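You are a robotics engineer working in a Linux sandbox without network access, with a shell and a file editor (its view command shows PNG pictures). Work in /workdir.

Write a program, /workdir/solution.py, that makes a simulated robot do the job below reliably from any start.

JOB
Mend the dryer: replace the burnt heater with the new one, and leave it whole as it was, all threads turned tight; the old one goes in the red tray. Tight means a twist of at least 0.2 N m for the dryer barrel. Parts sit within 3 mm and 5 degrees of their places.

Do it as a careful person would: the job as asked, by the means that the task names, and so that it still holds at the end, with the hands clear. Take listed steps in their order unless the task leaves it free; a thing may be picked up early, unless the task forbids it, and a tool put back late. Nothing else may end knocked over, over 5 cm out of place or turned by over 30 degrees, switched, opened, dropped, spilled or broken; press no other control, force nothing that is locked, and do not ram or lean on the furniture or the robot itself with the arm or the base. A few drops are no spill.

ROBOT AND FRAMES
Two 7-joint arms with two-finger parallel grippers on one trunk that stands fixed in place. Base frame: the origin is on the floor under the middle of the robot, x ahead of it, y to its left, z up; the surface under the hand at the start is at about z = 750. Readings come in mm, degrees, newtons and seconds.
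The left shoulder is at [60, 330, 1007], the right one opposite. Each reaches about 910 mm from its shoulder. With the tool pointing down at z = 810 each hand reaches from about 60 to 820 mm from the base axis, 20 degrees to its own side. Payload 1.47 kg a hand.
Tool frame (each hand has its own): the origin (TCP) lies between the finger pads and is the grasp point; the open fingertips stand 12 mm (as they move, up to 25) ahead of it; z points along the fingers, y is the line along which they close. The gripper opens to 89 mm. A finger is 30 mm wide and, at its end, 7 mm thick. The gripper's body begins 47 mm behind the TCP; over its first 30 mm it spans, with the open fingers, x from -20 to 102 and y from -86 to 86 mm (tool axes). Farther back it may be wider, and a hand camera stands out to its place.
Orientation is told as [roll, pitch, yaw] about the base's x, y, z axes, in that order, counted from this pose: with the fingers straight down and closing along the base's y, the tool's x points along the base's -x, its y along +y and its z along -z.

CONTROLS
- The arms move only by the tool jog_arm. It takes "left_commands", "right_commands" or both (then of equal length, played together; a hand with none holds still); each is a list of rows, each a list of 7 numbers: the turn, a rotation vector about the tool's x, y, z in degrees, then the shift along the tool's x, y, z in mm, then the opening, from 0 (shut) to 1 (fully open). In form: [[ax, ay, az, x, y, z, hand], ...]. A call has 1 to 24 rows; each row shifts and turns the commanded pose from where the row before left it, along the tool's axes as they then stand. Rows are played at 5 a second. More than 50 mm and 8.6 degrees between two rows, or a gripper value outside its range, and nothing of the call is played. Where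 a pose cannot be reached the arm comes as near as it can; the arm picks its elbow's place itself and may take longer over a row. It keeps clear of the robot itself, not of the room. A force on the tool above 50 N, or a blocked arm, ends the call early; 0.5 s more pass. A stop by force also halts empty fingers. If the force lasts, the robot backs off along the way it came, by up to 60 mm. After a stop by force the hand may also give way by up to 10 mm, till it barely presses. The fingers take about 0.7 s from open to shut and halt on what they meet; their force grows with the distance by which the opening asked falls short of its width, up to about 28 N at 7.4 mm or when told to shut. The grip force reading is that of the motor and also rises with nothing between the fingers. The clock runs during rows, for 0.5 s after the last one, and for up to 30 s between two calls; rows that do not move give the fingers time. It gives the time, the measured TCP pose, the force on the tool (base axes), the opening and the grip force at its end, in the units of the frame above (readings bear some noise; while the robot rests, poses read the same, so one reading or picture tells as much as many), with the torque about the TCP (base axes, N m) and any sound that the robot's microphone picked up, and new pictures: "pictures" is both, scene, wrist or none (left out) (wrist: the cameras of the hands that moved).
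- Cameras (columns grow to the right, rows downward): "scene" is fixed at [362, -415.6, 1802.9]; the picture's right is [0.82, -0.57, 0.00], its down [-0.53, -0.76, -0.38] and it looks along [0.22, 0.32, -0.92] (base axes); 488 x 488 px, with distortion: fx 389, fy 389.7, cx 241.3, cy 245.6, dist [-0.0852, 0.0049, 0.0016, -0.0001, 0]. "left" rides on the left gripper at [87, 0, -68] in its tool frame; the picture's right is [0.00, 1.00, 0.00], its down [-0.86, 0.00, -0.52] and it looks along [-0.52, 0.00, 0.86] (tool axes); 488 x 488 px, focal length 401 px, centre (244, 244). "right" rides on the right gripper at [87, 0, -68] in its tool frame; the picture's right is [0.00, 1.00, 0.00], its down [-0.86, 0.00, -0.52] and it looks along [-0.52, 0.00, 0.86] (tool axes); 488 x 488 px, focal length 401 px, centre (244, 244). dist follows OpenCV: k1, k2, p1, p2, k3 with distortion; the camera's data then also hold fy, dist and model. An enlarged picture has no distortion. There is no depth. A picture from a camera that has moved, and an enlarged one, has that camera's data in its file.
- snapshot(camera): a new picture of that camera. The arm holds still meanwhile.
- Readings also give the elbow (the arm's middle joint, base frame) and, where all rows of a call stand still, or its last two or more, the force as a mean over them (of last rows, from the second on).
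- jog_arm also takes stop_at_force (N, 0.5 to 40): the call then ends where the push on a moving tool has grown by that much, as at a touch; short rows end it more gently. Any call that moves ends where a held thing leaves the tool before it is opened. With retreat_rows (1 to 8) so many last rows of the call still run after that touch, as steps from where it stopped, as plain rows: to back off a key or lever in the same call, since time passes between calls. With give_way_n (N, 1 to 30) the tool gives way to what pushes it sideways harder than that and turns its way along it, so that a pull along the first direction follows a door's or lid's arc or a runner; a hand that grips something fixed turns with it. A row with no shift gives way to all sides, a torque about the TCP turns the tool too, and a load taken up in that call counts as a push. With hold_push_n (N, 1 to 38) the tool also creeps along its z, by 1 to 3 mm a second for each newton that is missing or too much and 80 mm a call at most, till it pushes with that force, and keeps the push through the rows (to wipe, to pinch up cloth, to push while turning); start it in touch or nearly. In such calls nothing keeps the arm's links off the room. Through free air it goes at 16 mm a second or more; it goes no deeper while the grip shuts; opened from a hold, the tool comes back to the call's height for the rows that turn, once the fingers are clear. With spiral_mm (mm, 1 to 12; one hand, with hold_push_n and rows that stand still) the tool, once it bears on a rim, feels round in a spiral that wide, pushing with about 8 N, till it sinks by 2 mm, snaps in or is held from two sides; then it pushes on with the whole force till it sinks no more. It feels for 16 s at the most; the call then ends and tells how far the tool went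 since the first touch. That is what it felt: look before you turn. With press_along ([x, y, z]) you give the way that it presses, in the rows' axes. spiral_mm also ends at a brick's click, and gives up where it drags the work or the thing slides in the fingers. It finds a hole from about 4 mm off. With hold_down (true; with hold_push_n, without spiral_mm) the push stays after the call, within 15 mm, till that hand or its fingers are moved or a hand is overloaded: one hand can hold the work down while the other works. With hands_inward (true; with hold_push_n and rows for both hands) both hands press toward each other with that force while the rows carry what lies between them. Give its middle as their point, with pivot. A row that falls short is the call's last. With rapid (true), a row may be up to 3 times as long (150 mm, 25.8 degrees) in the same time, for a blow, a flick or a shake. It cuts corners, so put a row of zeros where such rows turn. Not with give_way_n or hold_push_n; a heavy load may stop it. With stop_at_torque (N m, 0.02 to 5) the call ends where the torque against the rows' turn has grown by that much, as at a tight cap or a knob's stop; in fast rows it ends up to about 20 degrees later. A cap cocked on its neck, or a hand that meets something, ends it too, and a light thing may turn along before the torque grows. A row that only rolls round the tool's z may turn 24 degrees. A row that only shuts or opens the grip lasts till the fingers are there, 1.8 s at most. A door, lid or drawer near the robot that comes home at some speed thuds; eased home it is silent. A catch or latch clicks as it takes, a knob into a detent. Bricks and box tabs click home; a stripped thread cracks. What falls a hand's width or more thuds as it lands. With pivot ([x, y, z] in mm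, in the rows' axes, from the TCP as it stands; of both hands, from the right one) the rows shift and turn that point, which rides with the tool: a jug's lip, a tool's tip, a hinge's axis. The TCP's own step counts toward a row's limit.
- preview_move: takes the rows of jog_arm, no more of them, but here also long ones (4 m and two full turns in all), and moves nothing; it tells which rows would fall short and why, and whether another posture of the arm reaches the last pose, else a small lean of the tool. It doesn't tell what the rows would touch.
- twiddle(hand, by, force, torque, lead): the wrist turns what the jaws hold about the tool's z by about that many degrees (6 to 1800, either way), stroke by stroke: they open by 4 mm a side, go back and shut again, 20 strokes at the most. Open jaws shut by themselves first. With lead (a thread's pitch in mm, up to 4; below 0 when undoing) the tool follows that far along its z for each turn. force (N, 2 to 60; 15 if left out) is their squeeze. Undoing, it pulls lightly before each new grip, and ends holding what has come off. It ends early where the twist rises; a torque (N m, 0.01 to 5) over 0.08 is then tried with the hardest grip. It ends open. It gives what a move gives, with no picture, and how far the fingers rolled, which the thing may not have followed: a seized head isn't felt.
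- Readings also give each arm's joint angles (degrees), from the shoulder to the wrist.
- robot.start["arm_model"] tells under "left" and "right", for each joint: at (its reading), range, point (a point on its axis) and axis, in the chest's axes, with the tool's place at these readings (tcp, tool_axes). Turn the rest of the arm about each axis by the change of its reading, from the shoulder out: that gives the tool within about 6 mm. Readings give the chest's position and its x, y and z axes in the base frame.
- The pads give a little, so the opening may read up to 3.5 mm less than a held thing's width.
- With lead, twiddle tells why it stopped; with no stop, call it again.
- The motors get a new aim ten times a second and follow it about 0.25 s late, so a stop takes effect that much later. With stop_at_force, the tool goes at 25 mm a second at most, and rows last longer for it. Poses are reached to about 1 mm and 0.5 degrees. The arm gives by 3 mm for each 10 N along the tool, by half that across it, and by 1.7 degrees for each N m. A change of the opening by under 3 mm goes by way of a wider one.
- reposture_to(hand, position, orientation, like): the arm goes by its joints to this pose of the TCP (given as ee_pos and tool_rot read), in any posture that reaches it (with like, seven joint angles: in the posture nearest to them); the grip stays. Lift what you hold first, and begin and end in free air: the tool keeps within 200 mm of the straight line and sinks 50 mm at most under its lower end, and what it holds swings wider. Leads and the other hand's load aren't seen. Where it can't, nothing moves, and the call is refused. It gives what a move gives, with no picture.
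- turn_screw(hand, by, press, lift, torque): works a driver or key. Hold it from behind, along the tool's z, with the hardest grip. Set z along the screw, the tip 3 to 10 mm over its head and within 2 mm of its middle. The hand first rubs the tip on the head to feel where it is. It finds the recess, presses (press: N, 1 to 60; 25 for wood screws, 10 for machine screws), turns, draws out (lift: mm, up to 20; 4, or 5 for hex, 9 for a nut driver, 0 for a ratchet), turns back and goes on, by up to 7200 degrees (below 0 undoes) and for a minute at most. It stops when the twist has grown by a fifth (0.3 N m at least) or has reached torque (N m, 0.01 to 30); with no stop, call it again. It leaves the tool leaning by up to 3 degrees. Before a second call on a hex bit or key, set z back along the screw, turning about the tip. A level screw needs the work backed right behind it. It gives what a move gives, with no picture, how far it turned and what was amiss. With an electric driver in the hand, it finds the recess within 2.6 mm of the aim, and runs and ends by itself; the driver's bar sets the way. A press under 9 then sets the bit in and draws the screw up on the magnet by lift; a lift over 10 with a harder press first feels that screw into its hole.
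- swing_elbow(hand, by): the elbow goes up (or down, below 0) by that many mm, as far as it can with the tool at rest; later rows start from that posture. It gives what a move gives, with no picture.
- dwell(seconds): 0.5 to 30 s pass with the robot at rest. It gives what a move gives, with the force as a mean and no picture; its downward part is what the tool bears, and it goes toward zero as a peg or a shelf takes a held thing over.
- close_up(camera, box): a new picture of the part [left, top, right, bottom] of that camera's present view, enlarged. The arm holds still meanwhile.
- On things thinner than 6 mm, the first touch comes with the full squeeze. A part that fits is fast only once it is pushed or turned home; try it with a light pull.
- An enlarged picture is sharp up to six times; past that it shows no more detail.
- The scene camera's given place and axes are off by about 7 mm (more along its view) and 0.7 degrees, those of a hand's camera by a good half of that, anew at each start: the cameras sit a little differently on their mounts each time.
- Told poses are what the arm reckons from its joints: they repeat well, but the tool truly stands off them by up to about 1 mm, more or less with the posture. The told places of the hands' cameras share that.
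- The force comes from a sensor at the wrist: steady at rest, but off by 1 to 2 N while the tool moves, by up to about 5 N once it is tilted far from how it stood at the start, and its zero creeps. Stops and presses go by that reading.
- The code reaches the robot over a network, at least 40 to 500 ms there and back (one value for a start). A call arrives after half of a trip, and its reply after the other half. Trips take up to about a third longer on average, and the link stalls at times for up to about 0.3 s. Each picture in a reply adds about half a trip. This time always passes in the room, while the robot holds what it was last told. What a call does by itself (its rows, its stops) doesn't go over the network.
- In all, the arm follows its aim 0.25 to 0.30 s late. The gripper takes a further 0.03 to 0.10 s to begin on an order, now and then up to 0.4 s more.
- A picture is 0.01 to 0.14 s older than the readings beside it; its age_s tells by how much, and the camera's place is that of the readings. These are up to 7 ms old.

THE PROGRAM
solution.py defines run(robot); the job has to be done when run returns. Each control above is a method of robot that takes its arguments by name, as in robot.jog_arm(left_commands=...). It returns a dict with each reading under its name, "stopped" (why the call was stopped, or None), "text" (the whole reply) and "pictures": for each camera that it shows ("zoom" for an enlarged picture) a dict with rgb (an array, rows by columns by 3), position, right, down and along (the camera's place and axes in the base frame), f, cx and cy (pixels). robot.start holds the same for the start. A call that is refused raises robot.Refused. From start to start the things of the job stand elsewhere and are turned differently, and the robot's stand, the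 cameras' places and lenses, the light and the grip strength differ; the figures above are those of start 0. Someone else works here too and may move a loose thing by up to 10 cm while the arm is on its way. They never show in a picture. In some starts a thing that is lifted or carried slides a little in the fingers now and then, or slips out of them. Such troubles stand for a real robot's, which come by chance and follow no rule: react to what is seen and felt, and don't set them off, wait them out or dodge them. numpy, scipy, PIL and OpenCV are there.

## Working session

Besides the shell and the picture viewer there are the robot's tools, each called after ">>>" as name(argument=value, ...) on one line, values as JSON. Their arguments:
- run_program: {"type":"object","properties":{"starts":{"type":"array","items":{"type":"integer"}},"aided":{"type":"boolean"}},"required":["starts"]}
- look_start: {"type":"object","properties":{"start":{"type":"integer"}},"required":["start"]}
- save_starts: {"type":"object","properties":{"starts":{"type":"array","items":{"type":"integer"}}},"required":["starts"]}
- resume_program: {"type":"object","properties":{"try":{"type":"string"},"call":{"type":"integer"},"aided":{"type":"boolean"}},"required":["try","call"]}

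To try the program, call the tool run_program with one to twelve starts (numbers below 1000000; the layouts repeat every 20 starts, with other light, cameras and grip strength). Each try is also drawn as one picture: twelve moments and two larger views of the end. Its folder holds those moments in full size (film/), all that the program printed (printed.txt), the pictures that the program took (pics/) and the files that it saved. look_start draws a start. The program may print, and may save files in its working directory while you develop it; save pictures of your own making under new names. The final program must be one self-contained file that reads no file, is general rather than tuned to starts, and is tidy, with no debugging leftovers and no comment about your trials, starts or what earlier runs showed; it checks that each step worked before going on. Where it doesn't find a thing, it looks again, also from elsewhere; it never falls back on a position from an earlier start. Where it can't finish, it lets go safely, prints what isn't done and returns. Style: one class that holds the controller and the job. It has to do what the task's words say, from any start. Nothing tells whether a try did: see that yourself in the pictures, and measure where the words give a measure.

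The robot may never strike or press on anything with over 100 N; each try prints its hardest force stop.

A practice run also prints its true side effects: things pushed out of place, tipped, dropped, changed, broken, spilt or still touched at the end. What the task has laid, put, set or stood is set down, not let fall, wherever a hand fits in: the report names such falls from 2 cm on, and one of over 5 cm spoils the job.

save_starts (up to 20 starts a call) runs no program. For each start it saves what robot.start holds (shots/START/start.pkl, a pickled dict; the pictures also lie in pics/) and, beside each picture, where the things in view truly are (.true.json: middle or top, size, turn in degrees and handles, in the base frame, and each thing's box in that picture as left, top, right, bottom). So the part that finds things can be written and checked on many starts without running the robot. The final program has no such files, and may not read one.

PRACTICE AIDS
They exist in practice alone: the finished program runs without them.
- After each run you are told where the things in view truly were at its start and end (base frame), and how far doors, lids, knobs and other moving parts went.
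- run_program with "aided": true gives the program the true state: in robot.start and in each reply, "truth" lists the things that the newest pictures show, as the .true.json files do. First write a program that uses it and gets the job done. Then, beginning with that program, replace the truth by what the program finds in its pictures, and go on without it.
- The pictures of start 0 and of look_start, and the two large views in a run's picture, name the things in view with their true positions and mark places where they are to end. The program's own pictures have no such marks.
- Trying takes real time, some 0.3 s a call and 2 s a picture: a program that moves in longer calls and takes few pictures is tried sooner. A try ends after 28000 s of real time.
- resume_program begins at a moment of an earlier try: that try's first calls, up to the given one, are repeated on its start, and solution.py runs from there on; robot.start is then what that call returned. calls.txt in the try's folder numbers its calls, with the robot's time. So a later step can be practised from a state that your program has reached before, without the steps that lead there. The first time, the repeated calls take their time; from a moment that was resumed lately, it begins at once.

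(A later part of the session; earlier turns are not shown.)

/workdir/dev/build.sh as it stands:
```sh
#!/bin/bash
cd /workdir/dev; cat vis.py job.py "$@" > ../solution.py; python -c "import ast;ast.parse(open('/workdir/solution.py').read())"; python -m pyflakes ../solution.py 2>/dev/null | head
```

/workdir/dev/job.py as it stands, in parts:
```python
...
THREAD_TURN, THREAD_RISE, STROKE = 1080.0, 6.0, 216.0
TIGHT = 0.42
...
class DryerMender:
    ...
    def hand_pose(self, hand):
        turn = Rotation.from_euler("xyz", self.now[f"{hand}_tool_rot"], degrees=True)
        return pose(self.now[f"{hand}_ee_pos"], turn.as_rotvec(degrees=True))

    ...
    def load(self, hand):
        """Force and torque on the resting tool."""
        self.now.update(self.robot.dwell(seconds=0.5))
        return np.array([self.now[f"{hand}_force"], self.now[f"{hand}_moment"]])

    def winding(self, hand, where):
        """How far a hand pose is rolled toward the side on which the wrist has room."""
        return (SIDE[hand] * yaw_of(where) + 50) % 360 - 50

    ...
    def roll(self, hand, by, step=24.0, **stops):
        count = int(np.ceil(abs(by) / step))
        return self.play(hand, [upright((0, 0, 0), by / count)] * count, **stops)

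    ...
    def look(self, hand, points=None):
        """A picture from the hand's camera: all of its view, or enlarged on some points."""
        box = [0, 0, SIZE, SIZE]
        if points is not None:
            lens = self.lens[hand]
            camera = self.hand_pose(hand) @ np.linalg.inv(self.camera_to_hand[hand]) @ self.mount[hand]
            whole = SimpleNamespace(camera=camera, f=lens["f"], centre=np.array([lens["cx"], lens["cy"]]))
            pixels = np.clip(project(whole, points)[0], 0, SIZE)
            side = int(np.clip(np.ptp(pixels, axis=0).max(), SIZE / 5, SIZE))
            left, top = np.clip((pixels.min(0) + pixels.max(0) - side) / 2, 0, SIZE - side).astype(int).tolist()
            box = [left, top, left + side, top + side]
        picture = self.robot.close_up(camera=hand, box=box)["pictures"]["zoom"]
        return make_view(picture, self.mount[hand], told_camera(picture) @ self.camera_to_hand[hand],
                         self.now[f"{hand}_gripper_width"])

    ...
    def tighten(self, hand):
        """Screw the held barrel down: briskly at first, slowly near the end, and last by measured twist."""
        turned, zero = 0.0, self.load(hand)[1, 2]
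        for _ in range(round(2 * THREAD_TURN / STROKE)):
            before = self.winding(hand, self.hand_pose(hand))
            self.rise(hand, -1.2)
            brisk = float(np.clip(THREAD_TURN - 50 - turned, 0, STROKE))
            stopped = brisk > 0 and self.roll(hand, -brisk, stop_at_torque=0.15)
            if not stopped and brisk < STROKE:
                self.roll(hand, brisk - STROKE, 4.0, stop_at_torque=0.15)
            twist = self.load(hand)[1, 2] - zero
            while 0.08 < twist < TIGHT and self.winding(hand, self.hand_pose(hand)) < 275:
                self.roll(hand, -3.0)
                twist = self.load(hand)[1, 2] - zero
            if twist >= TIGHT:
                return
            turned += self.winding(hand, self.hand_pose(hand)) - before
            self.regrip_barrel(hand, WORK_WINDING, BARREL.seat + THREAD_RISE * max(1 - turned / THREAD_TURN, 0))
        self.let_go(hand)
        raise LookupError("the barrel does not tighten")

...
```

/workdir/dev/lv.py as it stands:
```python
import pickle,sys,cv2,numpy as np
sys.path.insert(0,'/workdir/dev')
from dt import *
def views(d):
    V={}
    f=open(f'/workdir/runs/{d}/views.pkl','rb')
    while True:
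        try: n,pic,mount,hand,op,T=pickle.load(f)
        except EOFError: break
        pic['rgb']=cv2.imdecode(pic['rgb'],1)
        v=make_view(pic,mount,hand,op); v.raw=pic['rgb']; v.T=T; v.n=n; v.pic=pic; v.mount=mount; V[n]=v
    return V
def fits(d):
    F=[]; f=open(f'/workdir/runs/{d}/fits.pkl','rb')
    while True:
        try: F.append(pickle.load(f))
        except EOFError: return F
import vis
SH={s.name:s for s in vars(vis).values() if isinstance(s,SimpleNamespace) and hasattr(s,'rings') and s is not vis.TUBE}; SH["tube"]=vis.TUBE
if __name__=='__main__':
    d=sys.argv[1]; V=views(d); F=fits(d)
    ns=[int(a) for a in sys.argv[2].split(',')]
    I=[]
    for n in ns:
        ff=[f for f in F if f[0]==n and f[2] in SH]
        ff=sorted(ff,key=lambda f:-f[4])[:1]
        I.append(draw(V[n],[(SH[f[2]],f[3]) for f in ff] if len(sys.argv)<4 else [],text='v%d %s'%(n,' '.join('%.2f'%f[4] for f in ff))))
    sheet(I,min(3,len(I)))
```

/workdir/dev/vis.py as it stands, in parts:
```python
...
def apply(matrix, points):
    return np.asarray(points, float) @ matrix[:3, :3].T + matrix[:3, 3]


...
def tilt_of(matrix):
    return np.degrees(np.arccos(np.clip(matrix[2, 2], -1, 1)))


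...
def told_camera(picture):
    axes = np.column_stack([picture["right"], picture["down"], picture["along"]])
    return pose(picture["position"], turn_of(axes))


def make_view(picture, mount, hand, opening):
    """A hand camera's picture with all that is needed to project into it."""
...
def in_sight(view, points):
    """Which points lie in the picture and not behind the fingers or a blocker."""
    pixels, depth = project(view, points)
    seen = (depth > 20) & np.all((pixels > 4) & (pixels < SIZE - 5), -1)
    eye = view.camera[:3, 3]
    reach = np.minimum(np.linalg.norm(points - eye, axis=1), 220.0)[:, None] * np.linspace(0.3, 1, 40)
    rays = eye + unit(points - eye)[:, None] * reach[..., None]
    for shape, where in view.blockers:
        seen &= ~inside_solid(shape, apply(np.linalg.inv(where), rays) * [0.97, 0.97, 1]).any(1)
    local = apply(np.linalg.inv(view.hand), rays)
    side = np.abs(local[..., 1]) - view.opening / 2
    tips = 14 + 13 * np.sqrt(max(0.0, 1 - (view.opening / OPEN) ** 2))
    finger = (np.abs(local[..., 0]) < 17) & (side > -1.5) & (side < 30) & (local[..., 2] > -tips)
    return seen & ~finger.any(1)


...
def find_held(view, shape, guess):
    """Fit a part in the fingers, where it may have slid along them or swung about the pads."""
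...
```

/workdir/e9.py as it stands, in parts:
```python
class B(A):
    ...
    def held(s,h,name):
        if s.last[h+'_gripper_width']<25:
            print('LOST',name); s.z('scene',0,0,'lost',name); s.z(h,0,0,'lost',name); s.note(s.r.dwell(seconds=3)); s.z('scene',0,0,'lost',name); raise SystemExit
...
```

```bash
cd /workdir/dev; python - <<'E'
j=open('job.py').read()
a=j.index("            stopped = brisk > 0"); b=j.index("            turned += self.winding")
j=j[:a]+'''            felt = brisk > 0 and self.roll(hand, -brisk, stop_at_torque=0.15)
            felt = felt or (brisk < STROKE and self.roll(hand, brisk - STROKE, 4.0, stop_at_torque=0.15))
            felt = felt or self.load(hand)[1, 2] - zero > 0.08
            while felt and self.winding(hand, self.hand_pose(hand)) < 275:
                self.roll(hand, -3.0)
                if self.load(hand)[1, 2] - zero > TIGHT:
                    return
'''+j[b:]
open('job.py','w').write(j)
E
./build.sh hook.py; cd ../runs/016_start39; sed -n 1,358p log.txt | grep -v "^ *\.[0-9]" | cut -c1-175 | grep -v "> check_grasp\|> inspect\|> locate\|> carry\|> close_on\|> pick"
```

```text
/workdir/runs/016_start39 fault None
> survey right call 0
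 > find_dryer right call 1
  ~ rough v1 barrel standing [533.  62.] [ 717. -298.] [ 828. -198.] [698. 136.] [708.  38.] 1.8s
  ~ find_near v2 barrel <535.5 61.8 800.9 0.0 0.0 0.0> sup 0.64 err [ 5.5 -3.2 -3.1] ttilt 0 tyaw -90.0 0.2s
 < find_dryer (barrel <535.5 61.8 800.9 0.0 0.0 0.0> sup 0.64 jig <535.1 61.9 750.0 0.0 0.0 -89.8> sup 0.51)
 > calibrate right barrel <535.5 61.8 804.0 0.0 0.0 0.0> call 4
  ~ find_standing v3 barrel <535.6 62.5 800.5 0.0 0.0 0.0> sup 0.64 err [ 5.6 -2.5 -3.5] ttilt 0 tyaw -90.0 0.2s
  ~ find_standing v3 barrel <535.5 62.5 800.8 0.0 0.0 0.0> sup 0.63 err [ 5.5 -2.5 -3.2] ttilt 0 tyaw -90.0 0.2s
  ~ find_standing v3 barrel <535.4 62.6 801.0 0.0 0.0 0.0> sup 0.62 err [ 5.4 -2.4 -3. ] ttilt 0 tyaw -90.0 0.2s
  ~ find_standing v3 barrel <524.4 65.4 814.6 0.0 0.0 0.0> sup 0.35 err [-5.6  0.4 10.6] ttilt 0 tyaw -90.0 0.2s
  ~ find_standing v4 barrel <535.5 63.0 800.8 0.0 0.0 0.0> sup 0.66 err [ 5.5 -2.  -3.2] ttilt 0 tyaw -90.0 0.2s
  ~ find_standing v4 barrel <535.4 63.1 800.9 0.0 0.0 0.0> sup 0.66 err [ 5.4 -1.9 -3.1] ttilt 0 tyaw -90.0 0.2s
  ~ find_standing v4 barrel <532.8 65.1 805.2 0.0 0.0 0.0> sup 0.36 err [2.8 0.1 1.2] ttilt 0 tyaw -90.0 0.2s
  ~ find_standing v4 barrel <536.1 62.5 816.8 0.0 0.0 0.0> sup 0.28 err [ 6.1 -2.5 12.8] ttilt 0 tyaw -90.0 0.2s
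  ~ find_standing v5 barrel <525.2 57.4 796.4 0.0 0.0 0.0> sup 0.37 err [-4.8 -7.6 -7.6] ttilt 0 tyaw -90.0 0.2s
  ~ find_standing v5 barrel <526.8 59.7 800.9 0.0 0.0 0.0> sup 0.60 err [-3.2 -5.3 -3.1] ttilt 0 tyaw -90.0 0.2s
  ~ find_standing v5 barrel <530.6 62.6 807.0 0.0 0.0 0.0> sup 0.34 err [ 0.6 -2.4  3. ] ttilt 0 tyaw -90.0 0.2s
  ~ find_standing v5 barrel <528.4 67.1 814.2 0.0 0.0 0.0> sup 0.28 err [-1.6  2.1 10.2] ttilt 0 tyaw -90.0 0.2s
  ~ find_standing v6 barrel <525.0 69.9 800.4 0.0 0.0 0.0> sup 0.54 err [-5.   4.9 -3.6] ttilt 0 tyaw -90.0 0.2s
  ~ find_standing v6 barrel <525.7 69.2 801.3 0.0 0.0 0.0> sup 0.64 err [-4.3  4.2 -2.7] ttilt 0 tyaw -90.0 0.2s
  ~ find_standing v6 barrel <526.4 69.2 804.5 0.0 0.0 0.0> sup 0.50 err [-3.6  4.2  0.5] ttilt 0 tyaw -90.0 0.2s
  ~ find_standing v6 barrel <527.3 66.7 809.9 0.0 0.0 0.0> sup 0.32 err [-2.7  1.7  5.9] ttilt 0 tyaw -90.0 0.2s
 < calibrate <-1.6 -3.0 -5.8 0.2 0.5 0.3> [529.7  64.9]
> take_off right barrel call 18
 > free_spot right barrel call 18
 < free_spot [ 459.7 -170.1  750. ]
   ~ find_near v9 barrel <529.7 64.7 804.1 0.0 0.0 -89.8> sup 0.75 err [-0.3 -0.3  0.1] ttilt 0 tyaw -90.0 0.1s
 < locate barrel <529.7 64.7 804.1 0.0 0.0 -89.8> sup 0.75
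  > unscrew right barrel <529.7 64.7 804.1 0.0 0.0 -89.8> sup 0.75 call 23
    ~ find_held v10 barrel <529.8 64.6 804.3 -0.3 -0.3 -89.8> sup 0.83 err [-0.4 -0.2  0.3] ttilt 0 tyaw -90.0 0.7s
   ~ find_held v11 barrel <530.1 65.0 911.5 -0.0 0.1 -68.9> sup 0.94 err [ 0.2  0.  -0.5] ttilt 0 tyaw -69.0 0.6s
  < grasp <-0.4 -0.3 -76.5 -0.1 0.2 -69.0>
 > set_down right [ 459.7 -170.1  750. ] call 61
    ~ find_held v12 barrel <459.9 -170.5 818.3 -0.1 -0.0 -90.1> sup 0.92 err [-0.1 -0.5 -0.7] ttilt 0 tyaw -90.0 0.6s
   < grasp <-0.3 -0.3 -76.4 -0.1 0.2 -69.0>
  < carry_over <459.7 -170.1 750.0 -0.0 -0.0 -90.0>
   ~ find_held v13 barrel <459.9 -170.3 749.6 -0.0 0.1 -90.2> sup 0.93 err [-0.  -0.3 -0.4] ttilt 0 tyaw -90.0 0.6s
  < grasp <-0.4 -0.4 -76.3 -0.1 0.2 -69.0>
> take_off right heat shield call 71
 > free_spot right heat shield call 71
 < free_spot [ 459.7 -320.1  750. ]
   ~ find_near v15 heat shield <529.5 64.6 816.2 0.0 0.0 -89.6> sup 0.89 err [-0.5  0.6 -0.3] ttilt 0 tyaw -89.0 0.2s
   ~ find_near v15 tube <529.4 64.6 816.6 0.0 0.0 -89.8> sup 0.58 err [-0.6  0.6  0.1] ttilt 0 tyaw -89.0 0.1s
 < locate heat shield <529.5 64.6 816.2 0.0 0.0 -89.6> sup 0.89
   ~ find_held v16 heat shield <529.1 64.4 816.8 0.0 0.4 -89.6> sup 0.97 err [-0.7  0.3  0.3] ttilt 0 tyaw -89.0 0.7s
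  > shed_burnt_heater right call 86
   ~ find_held v19 heat shield <529.4 64.1 891.6 -0.0 0.7 -85.6> sup 0.56 err [-0.2  0.1  0.1] ttilt 0 tyaw -86.0 0.5s
  < grasp <-0.5 -0.3 -29.4 -0.3 1.0 -70.2>
 > set_down right [ 459.7 -320.1  750. ] call 92
    ~ find_held v20 heat shield <460.9 -319.9 812.5 0.8 0.5 -90.1> sup 0.56 err [ 1.2 -0.3 -2. ] ttilt 1 tyaw -90.0 0.5s
   < grasp <0.3 -0.2 -30.8 0.1 1.5 -70.2>
  < carry_over <459.7 -320.1 750.0 0.0 0.0 -90.0>
   ~ find_held v21 heat shield <459.9 -320.8 748.5 0.2 0.7 -90.1> sup 0.54 err [ 1.3 -0.9 -2. ] ttilt 0 tyaw -90.0 0.5s
  < grasp <0.2 -0.2 -30.9 0.2 2.0 -70.1>
> discard_burnt_heater right call 102
   ~ find_near v23 burnt heater <529.1 64.5 814.7 0.0 0.0 -89.7> sup 0.78 err [0.1 0.5 0.7] ttilt 0 tyaw -88.0 0.3s
 < locate burnt heater <529.1 64.5 814.7 0.0 0.0 -89.7> sup 0.78
   ~ find_held v24 burnt heater <528.7 64.7 814.6 -0.2 -0.6 -89.3> sup 0.91 err [-0.6  0.8  0.6] ttilt 0 tyaw -88.0 0.5s
   ~ find_held v25 burnt heater <528.3 64.1 857.7 -0.4 -0.4 -88.9> sup 0.91 err [-0.9  0.3  0.7] ttilt 0 tyaw -88.0 0.4s
  < grasp <-0.9 -0.2 -37.8 -0.3 -0.6 -88.9>
 > set_down right [ 599.7 -202.4  754. ] call 119
    ~ find_held v26 burnt heater <599.1 -203.2 793.2 -0.5 -0.4 116.9> sup 0.92 err [-0.1  0.   1.2] ttilt 1 tyaw 116.0 0.5s
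   < grasp <-0.9 -0.3 -37.9 0.3 -0.6 -86.9>
  < carry_over <599.7 -202.4 754.0 0.0 -0.0 115.0>
   ~ find_held v27 burnt heater <598.6 -203.5 754.2 -0.4 -0.3 114.4> sup 0.94 err [-0.5 -0.4  0.2] ttilt 0 tyaw 114.0 0.4s
  < grasp <-0.6 -0.2 -38.8 0.8 -0.1 -87.6>
   ~ find_near v29 burnt heater <598.6 -203.4 755.1 0.0 0.0 112.9> sup 0.77 err [-0.4  0.6  1.1] ttilt 0 tyaw 114.0 0.3s
 < locate burnt heater <598.6 -203.4 755.1 0.0 0.0 112.9> sup 0.77
> fit_new_heater left call 138
 > calibrate left dryer body <529.7 64.7 814.0 0.0 0.0 -89.8> call 138
  ~ find_standing v30 dryer body <524.9 81.8 801.9 0.0 0.0 -101.6> sup 0.33  0.5s
  ~ find_standing v30 dryer body <522.9 63.2 818.7 0.0 0.0 -89.4> sup 0.87  0.6s
  ~ find_standing v30 dryer body <522.4 63.0 819.9 0.0 0.0 -89.4> sup 0.88  0.6s
  ~ find_standing v30 dryer body <521.9 62.9 821.1 0.0 0.0 -89.4> sup 0.88  0.5s
  ~ find_standing v31 dryer body <525.4 63.8 817.3 0.0 0.0 -89.3> sup 0.68  0.5s
  ~ find_standing v31 dryer body <523.5 63.1 819.9 0.0 0.0 -89.3> sup 0.93  0.5s
  ~ find_standing v31 dryer body <523.0 62.9 820.5 0.0 0.0 -89.4> sup 0.93  0.5s
  ~ find_standing v31 dryer body <522.6 62.8 821.1 0.0 0.0 -89.4> sup 0.93  0.5s
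  ~ find_standing v32 dryer body <531.4 60.1 817.4 0.0 0.0 -89.4> sup 0.75  0.5s
  ~ find_standing v32 dryer body <532.1 58.7 819.7 0.0 0.0 -89.4> sup 0.93  0.5s
  ~ find_standing v32 dryer body <532.3 58.3 820.2 0.0 0.0 -89.4> sup 0.93  0.5s
  ~ find_standing v32 dryer body <532.5 58.0 820.8 0.0 0.0 -89.4> sup 0.93  0.5s
  ~ find_standing v33 dryer body <525.7 58.5 803.4 0.0 0.0 -95.5> sup 0.36  0.5s
  ~ find_standing v33 dryer body <534.5 68.4 820.0 0.0 0.0 -89.4> sup 0.88  0.5s
  ~ find_standing v33 dryer body <534.7 68.6 820.5 0.0 0.0 -89.4> sup 0.88  0.5s
  ~ find_standing v33 dryer body <534.9 68.9 821.0 0.0 0.0 -89.4> sup 0.89  0.5s
 < calibrate <-0.8 1.0 9.6 -0.6 -0.1 -0.1> [529.6  64.3]
 > install left new heater call 148
   ~ rough v34 new heater standing [627. 324.] [887. 236.] [973. 245.] [369. 444.] [369. 383.] 0.0s
   ~ find_near v35 new heater <630.4 324.3 756.2 -12.3 7.2 -15.1> sup 0.82 err [1.4 0.4 0.5] ttilt 14 tyaw -136.0 1.5s
   ~ find_near v36 new heater <877.5 215.4 753.6 0.0 0.0 -19.1> sup 0.19 err [ 245.5 -113.6   -1.4] ttilt 14 tyaw -136.0 1.3s
   ~ find_near v37 new heater <1007.1 271.1 753.9 15.7 -9.1 4.7> sup 0.18 err [371.4 -64.3  -2.3] ttilt 14 tyaw -136.0 1.4s
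   ~ find_near v38 new heater <371.3 405.4 755.3 -15.6 4.6 -29.2> sup 0.30 err [-258.8   82.9   -0.6] ttilt 14 tyaw -136.0 1.2s
   ~ find_near v39 new heater <372.2 389.8 754.7 10.6 3.6 -30.2> sup 0.27 err [-258.3   56.3   -0.7] ttilt 14 tyaw -136.0 1.3s
    ~ find_near v40 new heater <629.3 323.3 755.0 -12.6 7.6 -15.1> sup 0.87 err [ 0.5 -0.5 -0.8] ttilt 14 tyaw -136.0 1.2s
  < locate new heater <629.3 323.3 755.0 -12.6 7.6 -15.1> sup 0.87
    ~ find_held v41 new heater <628.9 323.3 755.4 -12.4 7.1 -14.9> sup 0.80 err [-0.2 -0.6 -0.3] ttilt 14 tyaw -136.0 0.8s
    ~ find_held v42 new heater <629.3 322.5 785.2 -13.2 7.3 -15.2> sup 0.88 err [ 0.4 -0.   0.4] ttilt 15 tyaw -136.0 0.7s
   < grasp <-0.4 -0.4 -36.5 -0.4 0.1 -30.1>
  > fit_on left 814.00 1.80 call 168
     ~ find_held v43 new heater <529.7 65.0 867.4 0.0 -0.1 -29.6> sup 0.80 err [-0.4 -0.  -0.6] ttilt 0 tyaw -150.0 0.7s
    < grasp <-0.3 -0.4 -36.6 -0.5 0.1 -29.9>
   < carry_over <529.6 64.3 814.0 0.0 -0.0 -29.8>
    ~ find_held v44 new heater <529.4 64.3 837.6 -0.0 -0.1 -29.7> sup 0.75 err [-0.7 -0.7 -0.4] ttilt 0 tyaw -150.0 0.7s
   < grasp <-0.3 -0.4 -36.6 -0.5 0.1 -29.9>
    ~ find_held v45 new heater <529.7 64.8 813.8 -0.0 -0.0 -30.3> sup 0.84 err [-0.3 -0.2 -0.2] ttilt 0 tyaw -151.0 0.7s
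   < grasp <-0.4 -0.4 -36.4 -0.5 0.1 -30.0>
    ~ find_near v46 new heater <530.3 64.6 813.4 0.0 0.0 -30.2> sup 0.80 err [ 0.3 -0.4 -0.6] ttilt 0 tyaw -150.0 0.2s
  < locate new heater <530.3 64.6 813.4 0.0 0.0 -30.2> sup 0.80
> refit_shield right call 190
   ~ find_near v47 new heater <530.0 64.7 813.9 0.0 0.0 -30.5> sup 0.79 err [-0.  -0.3 -0.1] ttilt 0 tyaw -150.0 0.2s
 < locate new heater <530.0 64.7 813.9 0.0 0.0 -30.5> sup 0.79
 > install right heat shield call 193
    ~ find_near v48 heat shield <459.1 -320.2 749.1 0.0 0.0 -90.4> sup 0.88 err [ 0.1 -0.2 -0.4] ttilt 0 tyaw -90.0 0.1s
    ~ find_near v48 tube <459.1 -320.3 749.2 0.0 0.0 -90.1> sup 0.57 err [ 0.1 -0.3 -0.3] ttilt 0 tyaw -90.0 0.8s
  < locate heat shield <459.1 -320.2 749.1 0.0 0.0 -90.4> sup 0.88
    ~ find_held v49 heat shield <459.1 -320.5 749.8 0.0 0.1 -90.4> sup 0.92 err [ 0.1 -0.5  0.3] ttilt 0 tyaw -90.0 0.6s
    ~ find_held v50 heat shield <459.6 -321.0 777.7 0.3 1.5 -90.5> sup 0.56 err [ 1.3 -0.1 -1.9] ttilt 0 tyaw -91.0 0.5s
   < grasp <0.5 -0.2 -29.7 -0.2 1.2 -70.1>
  > fit_on right 817.00 1.80 call 205
     ~ find_held v51 heat shield <530.3 65.3 926.1 0.0 0.7 -90.1> sup 0.54 err [ 0.7 -0.8 -1.4] ttilt 1 tyaw -90.0 0.5s
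    < grasp <0.6 -0.3 -29.9 -0.5 1.8 -70.1>
   < carry_over <530.0 64.7 817.0 0.0 0.0 -89.8>
    ~ find_held v52 heat shield <530.2 65.2 871.4 -0.2 -0.8 -89.5> sup 0.51 err [ 0.8  0.3 -1.1] ttilt 2 tyaw -90.0 0.5s
   < grasp <0.1 -0.3 -29.0 -0.5 1.2 -70.0>
    ~ find_held v53 heat shield <529.9 65.5 826.3 0.1 0.3 -89.5> sup 0.54 err [ 1.1 -0.5 -2.2] ttilt 1 tyaw -90.0 0.5s
   < grasp <0.5 -0.2 -29.9 -0.5 1.8 -70.0>
   > feel_ledge right [[-0.5  0.1 -0.1] [-0.  -0.1 -0. ]] call 219
   < feel_ledge [0. 0. 0.]
    ~ find_held v54 heat shield <528.6 66.1 813.6 1.1 3.1 -89.9> sup 0.54 err [ 1.1 -0.5 -4. ] ttilt 2 tyaw -90.0 0.4s
   < grasp <-1.0 -0.4 -31.8 -0.6 5.2 -69.9>
    ~ find_near v55 heat shield <529.0 65.8 816.8 -0.4 0.6 -90.5> sup 0.86 err [-0.7 -0.   0.3] ttilt 0 tyaw -90.0 1.3s
    ~ find_near v55 tube <529.1 65.8 816.8 -0.0 0.4 -89.8> sup 0.57 err [-0.7 -0.2  0.3] ttilt 0 tyaw -90.0 0.7s
  < locate heat shield <529.0 65.8 816.8 -0.4 0.6 -90.5> sup 0.86
> refit_grille right call 235
> install right barrel call 235
```

```bash
cd /workdir/dev; sed -i 's/SH={s.name:s for s in/SH={s.name:s for s in/' lv.py; python lv.py 016_start39 16,19,52,53,54,55
```

```text
(no output)
```

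View /workdir/v.png

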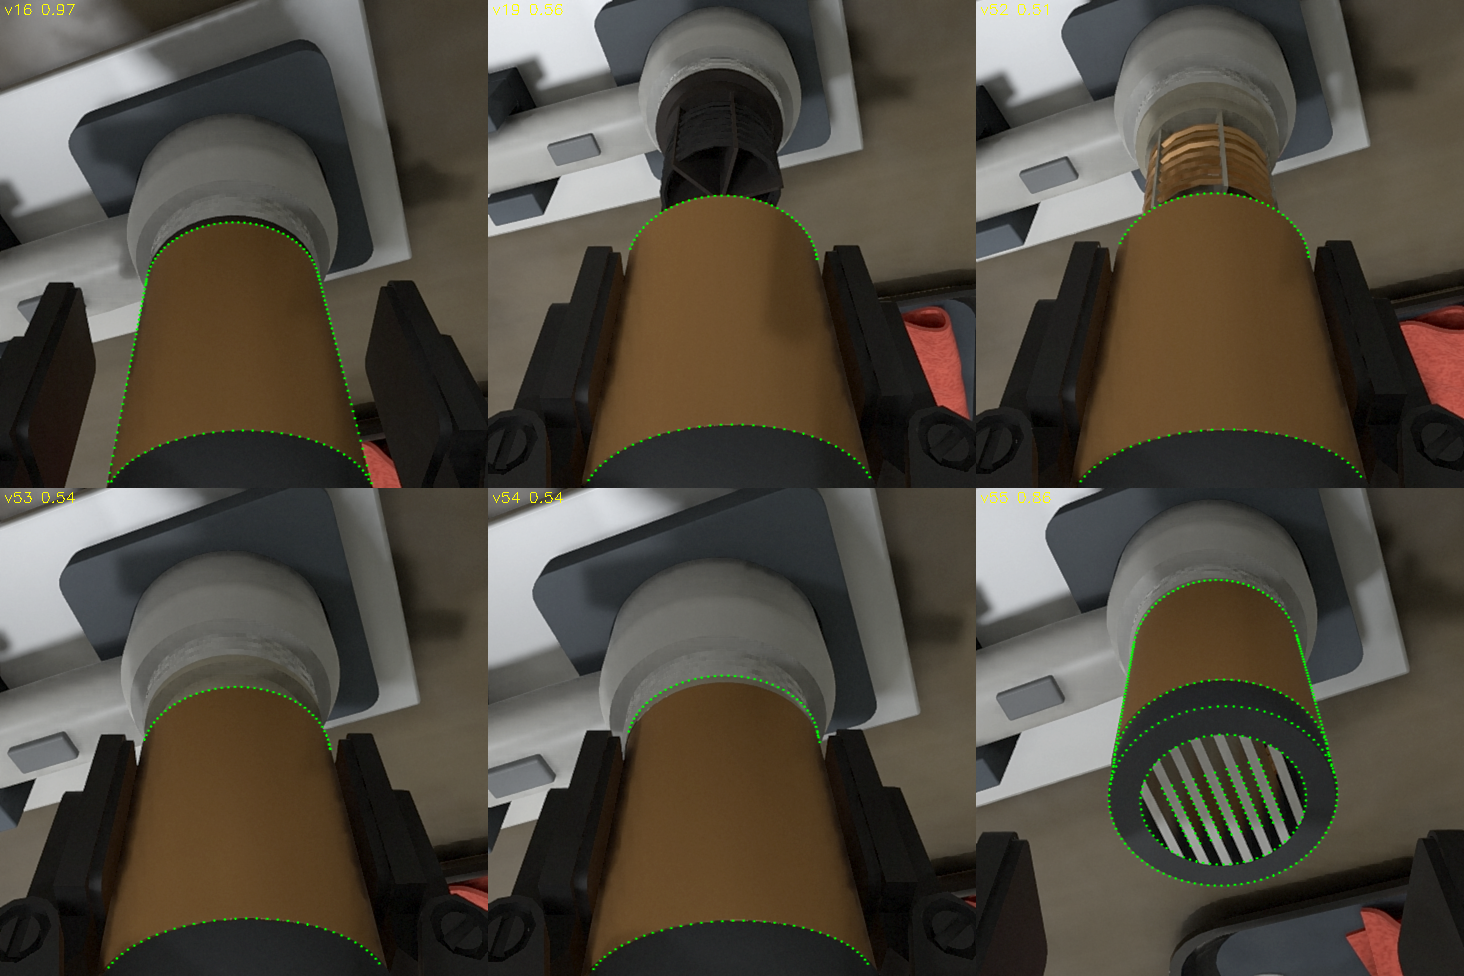

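```bash
cd /workdir/dev; cat > t12.py <<'E'
import sys,glob
from lv import *
import vis
NAMES={'barrel':('dryer barrel',45),'heat shield':('heat shield',27.5),'new heater':('new heater',24),'burnt heater':('burnt heater',24)}
res={}
for d in sys.argv[1:]:
    V=views(d)
    for n,fn,name,p,sup,a in fits(d):
        if fn!='find_held' or name not in NAMES: continue
        v=V[n]; t=v.T.get(NAMES[name][0])
        if t is None: continue
        r=vis.find_held(v,SH[name],a[0])
        e0=apply(p,(0,0,NAMES[name][1]))-t['centre']; e=apply(r.pose,(0,0,NAMES[name][1]))-t['centre']
        res.setdefault(name,[]).append([*np.abs(e0),sup,*np.abs(e),r.support])
        if name=='heat shield': print(d,n,'old',e0,'%.2f tilt %.1f'%(sup,tilt_of(p)),'new',e,'%.2f tilt %.1f'%(r.support,tilt_of(r.pose)),'true tilt',t['tilt'],'w',v.opening)
for k,x in res.items(): print(k,len(x),np.mean(x,0),np.min(x,0)[[3,7]])
E
sed -i 's/(side > -1.5)/(side > -0.2)/' vis.py; python t12.py 016_start37 016_start39
```

```text
016_start37 16 old [-0.76  0.52  0.93] 0.91 tilt 0.4 new [-0.76  0.52  0.93] 0.91 tilt 0.4 true tilt 0 w 70.5
016_start37 18 old [-0.87  2.21  1.42] 0.82 tilt 0.4 new [-0.2   1.7   0.39] 0.90 tilt 0.1 true tilt 0 w 46.7
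016_start37 19 old [-0.83  1.93  1.93] 0.68 tilt 0.5 new [-0.24  1.61  1.06] 0.88 tilt 0.2 true tilt 1 w 46.7
016_start37 20 old [-1.25  3.21  3.37] 0.65 tilt 1.5 new [0.33 1.39 0.5 ] 0.88 tilt 0.5 true tilt 1 w 46.4
016_start37 48 old [0.18 1.24 0.87] 0.88 tilt 0.2 new [0.18 1.24 0.87] 0.88 tilt 0.2 true tilt 0 w 70.5
016_start37 49 old [-0.57  0.98  0.8 ] 0.62 tilt 0.3 new [ 0.28  0.57 -0.47] 0.83 tilt 0.5 true tilt 0 w 46.7
016_start37 50 old [-1.28  1.1   2.22] 0.68 tilt 0.3 new [-0.34  0.57  0.8 ] 0.91 tilt 0.5 true tilt 0 w 46.7
016_start37 51 old [-0.83  1.42  1.79] 0.71 tilt 0.5 new [-0.28  1.03  0.96] 0.90 tilt 0.9 true tilt 1 w 46.7
016_start37 52 old [-1.15  1.99  1.69] 0.81 tilt 0.2 new [-0.39  1.43  0.56] 0.86 tilt 0.8 true tilt 0 w 46.7
016_start37 53 old [-1.14  1.54 -0.78] 0.66 tilt 3.7 new [-0.38  0.89  0.75] 0.85 tilt 0.5 true tilt 0 w 46.7
016_start39 16 old [-0.73  0.34  0.31] 0.97 tilt 0.4 new [-0.73  0.34  0.31] 0.97 tilt 0.4 true tilt 0 w 70.8
016_start39 19 old [-0.23  0.09  0.07] 0.56 tilt 0.7 new [ 0.28  0.05 -0.57] 0.87 tilt 1.2 true tilt 0 w 46.4
016_start39 20 old [ 1.17 -0.28 -1.98] 0.56 tilt 1.0 new [-0.18  0.12 -0.24] 0.82 tilt 0.7 true tilt 1 w 46.4
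016_start39 21 old [ 1.25 -0.91 -1.99] 0.54 tilt 0.8 new [-0.07 -0.48 -0.31] 0.80 tilt 0.4 true tilt 0 w 46.4
016_start39 49 old [ 0.12 -0.52  0.3 ] 0.92 tilt 0.1 new [ 0.12 -0.52  0.3 ] 0.92 tilt 0.1 true tilt 0 w 70.4
016_start39 50 old [ 1.32 -0.09 -1.86] 0.56 tilt 1.5 new [ 0.26  0.28 -0.43] 0.80 tilt 0.6 true tilt 0 w 46.4
016_start39 51 old [ 0.65 -0.77 -1.39] 0.54 tilt 0.7 new [-0.76 -0.34  0.38] 0.83 tilt 0.6 true tilt 1 w 46.4
016_start39 52 old [ 0.76  0.25 -1.09] 0.51 tilt 0.8 new [ 0.07  0.4  -0.27] 0.82 tilt 1.4 true tilt 2 w 46.4
016_start39 53 old [ 1.06 -0.51 -2.16] 0.54 tilt 0.4 new [-0.38 -0.13 -0.38] 0.83 tilt 0.9 true tilt 1 w 46.4
016_start39 54 old [ 1.06 -0.45 -3.99] 0.54 tilt 3.3 new [-0.54  0.05 -0.15] 0.79 tilt 1.0 true tilt 2 w 46.4
barrel 52 [0.29 0.5  0.39 0.89 0.28 0.49 0.41 0.88] [0.76 0.73]
heat shield 20 [0.86 1.02 1.55 0.68 0.34 0.68 0.53 0.86] [0.51 0.79]
burnt heater 8 [0.64 0.67 1.01 0.89 0.68 0.66 0.9  0.87] [0.84 0.84]
new heater 10 [0.55 0.33 0.57 0.82 0.56 0.32 0.6  0.78] [0.75 0.67]
```

```bash
cd /workdir/dev; sed -i 's/(side > -0.2)/(side > -0.5)/' vis.py; python - <<'E'
j=open('job.py').read()
a='''        return make_view(picture, self.mount[hand], told_camera(picture) @ self.camera_to_hand[hand],
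                         self.now[f"{hand}_gripper_width"])'''
b='''        opening = self.held[hand].width if self.held[hand] else self.now[f"{hand}_gripper_width"]
        return make_view(picture, self.mount[hand], told_camera(picture) @ self.camera_to_hand[hand], opening)'''
assert a in j
open('job.py','w').write(j.replace(a,b))
E
./build.sh hook.py
cat > sm.py <<'E'
"""summary of a run's logs: troubles, slides, fit supports"""
import sys,glob,re
for d in sorted(glob.glob(f'/workdir/runs/{sys.argv[1]}_start*'),key=lambda s:int(s.split('start')[1])):
    L=open(d+'/log.txt').read().split('\n'); out=[]; last=None; step=''; minsup={}
    for l in L:
        s=l.strip()
        if l.startswith('> '): step=' '.join(s.split()[1:2]+s.split()[3:-2])
        if s.startswith('> close_on'): last=None
        m=re.match(r'< grasp <(\S+) (\S+) (\S+) (\S+) (\S+)',s)
        if m:
            z=float(m[3])
            if last is not None and abs(z-last)>2.5: out.append(f'slide {last-z:.0f} [{step}]')
            last=z
        if s.startswith('####'): out.append('FAULT')
        if l.startswith('! '): out.append(f'[{step}] '+s.split('(',1)[1][:60])
        if s.startswith('> feel_ledge'): out.append('ledge')
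        if s.startswith(('> stand_up','> put_aside')): out.append(s.split()[1])
        if 'STOP' in s and 'grew by' not in s and 'grown by' not in s and 'touch' not in s: out.append('STOP:'+s.split('STOP')[1][:70])
        m=re.match(r'~ find_held \S+ (.*) <.*sup (\S+)',s)
        if m: minsup[m[1][:4]]=min(minsup.get(m[1][:4],1),float(m[2]))
    t=[l for l in L if l.strip().startswith('.')][-1].split()[1]
    print(d.split('/')[-1],t,' '.join(f'{k}{v:.2f}' for k,v in minsup.items()),'|','; '.join(out))
E
```

```text
(no output)
```

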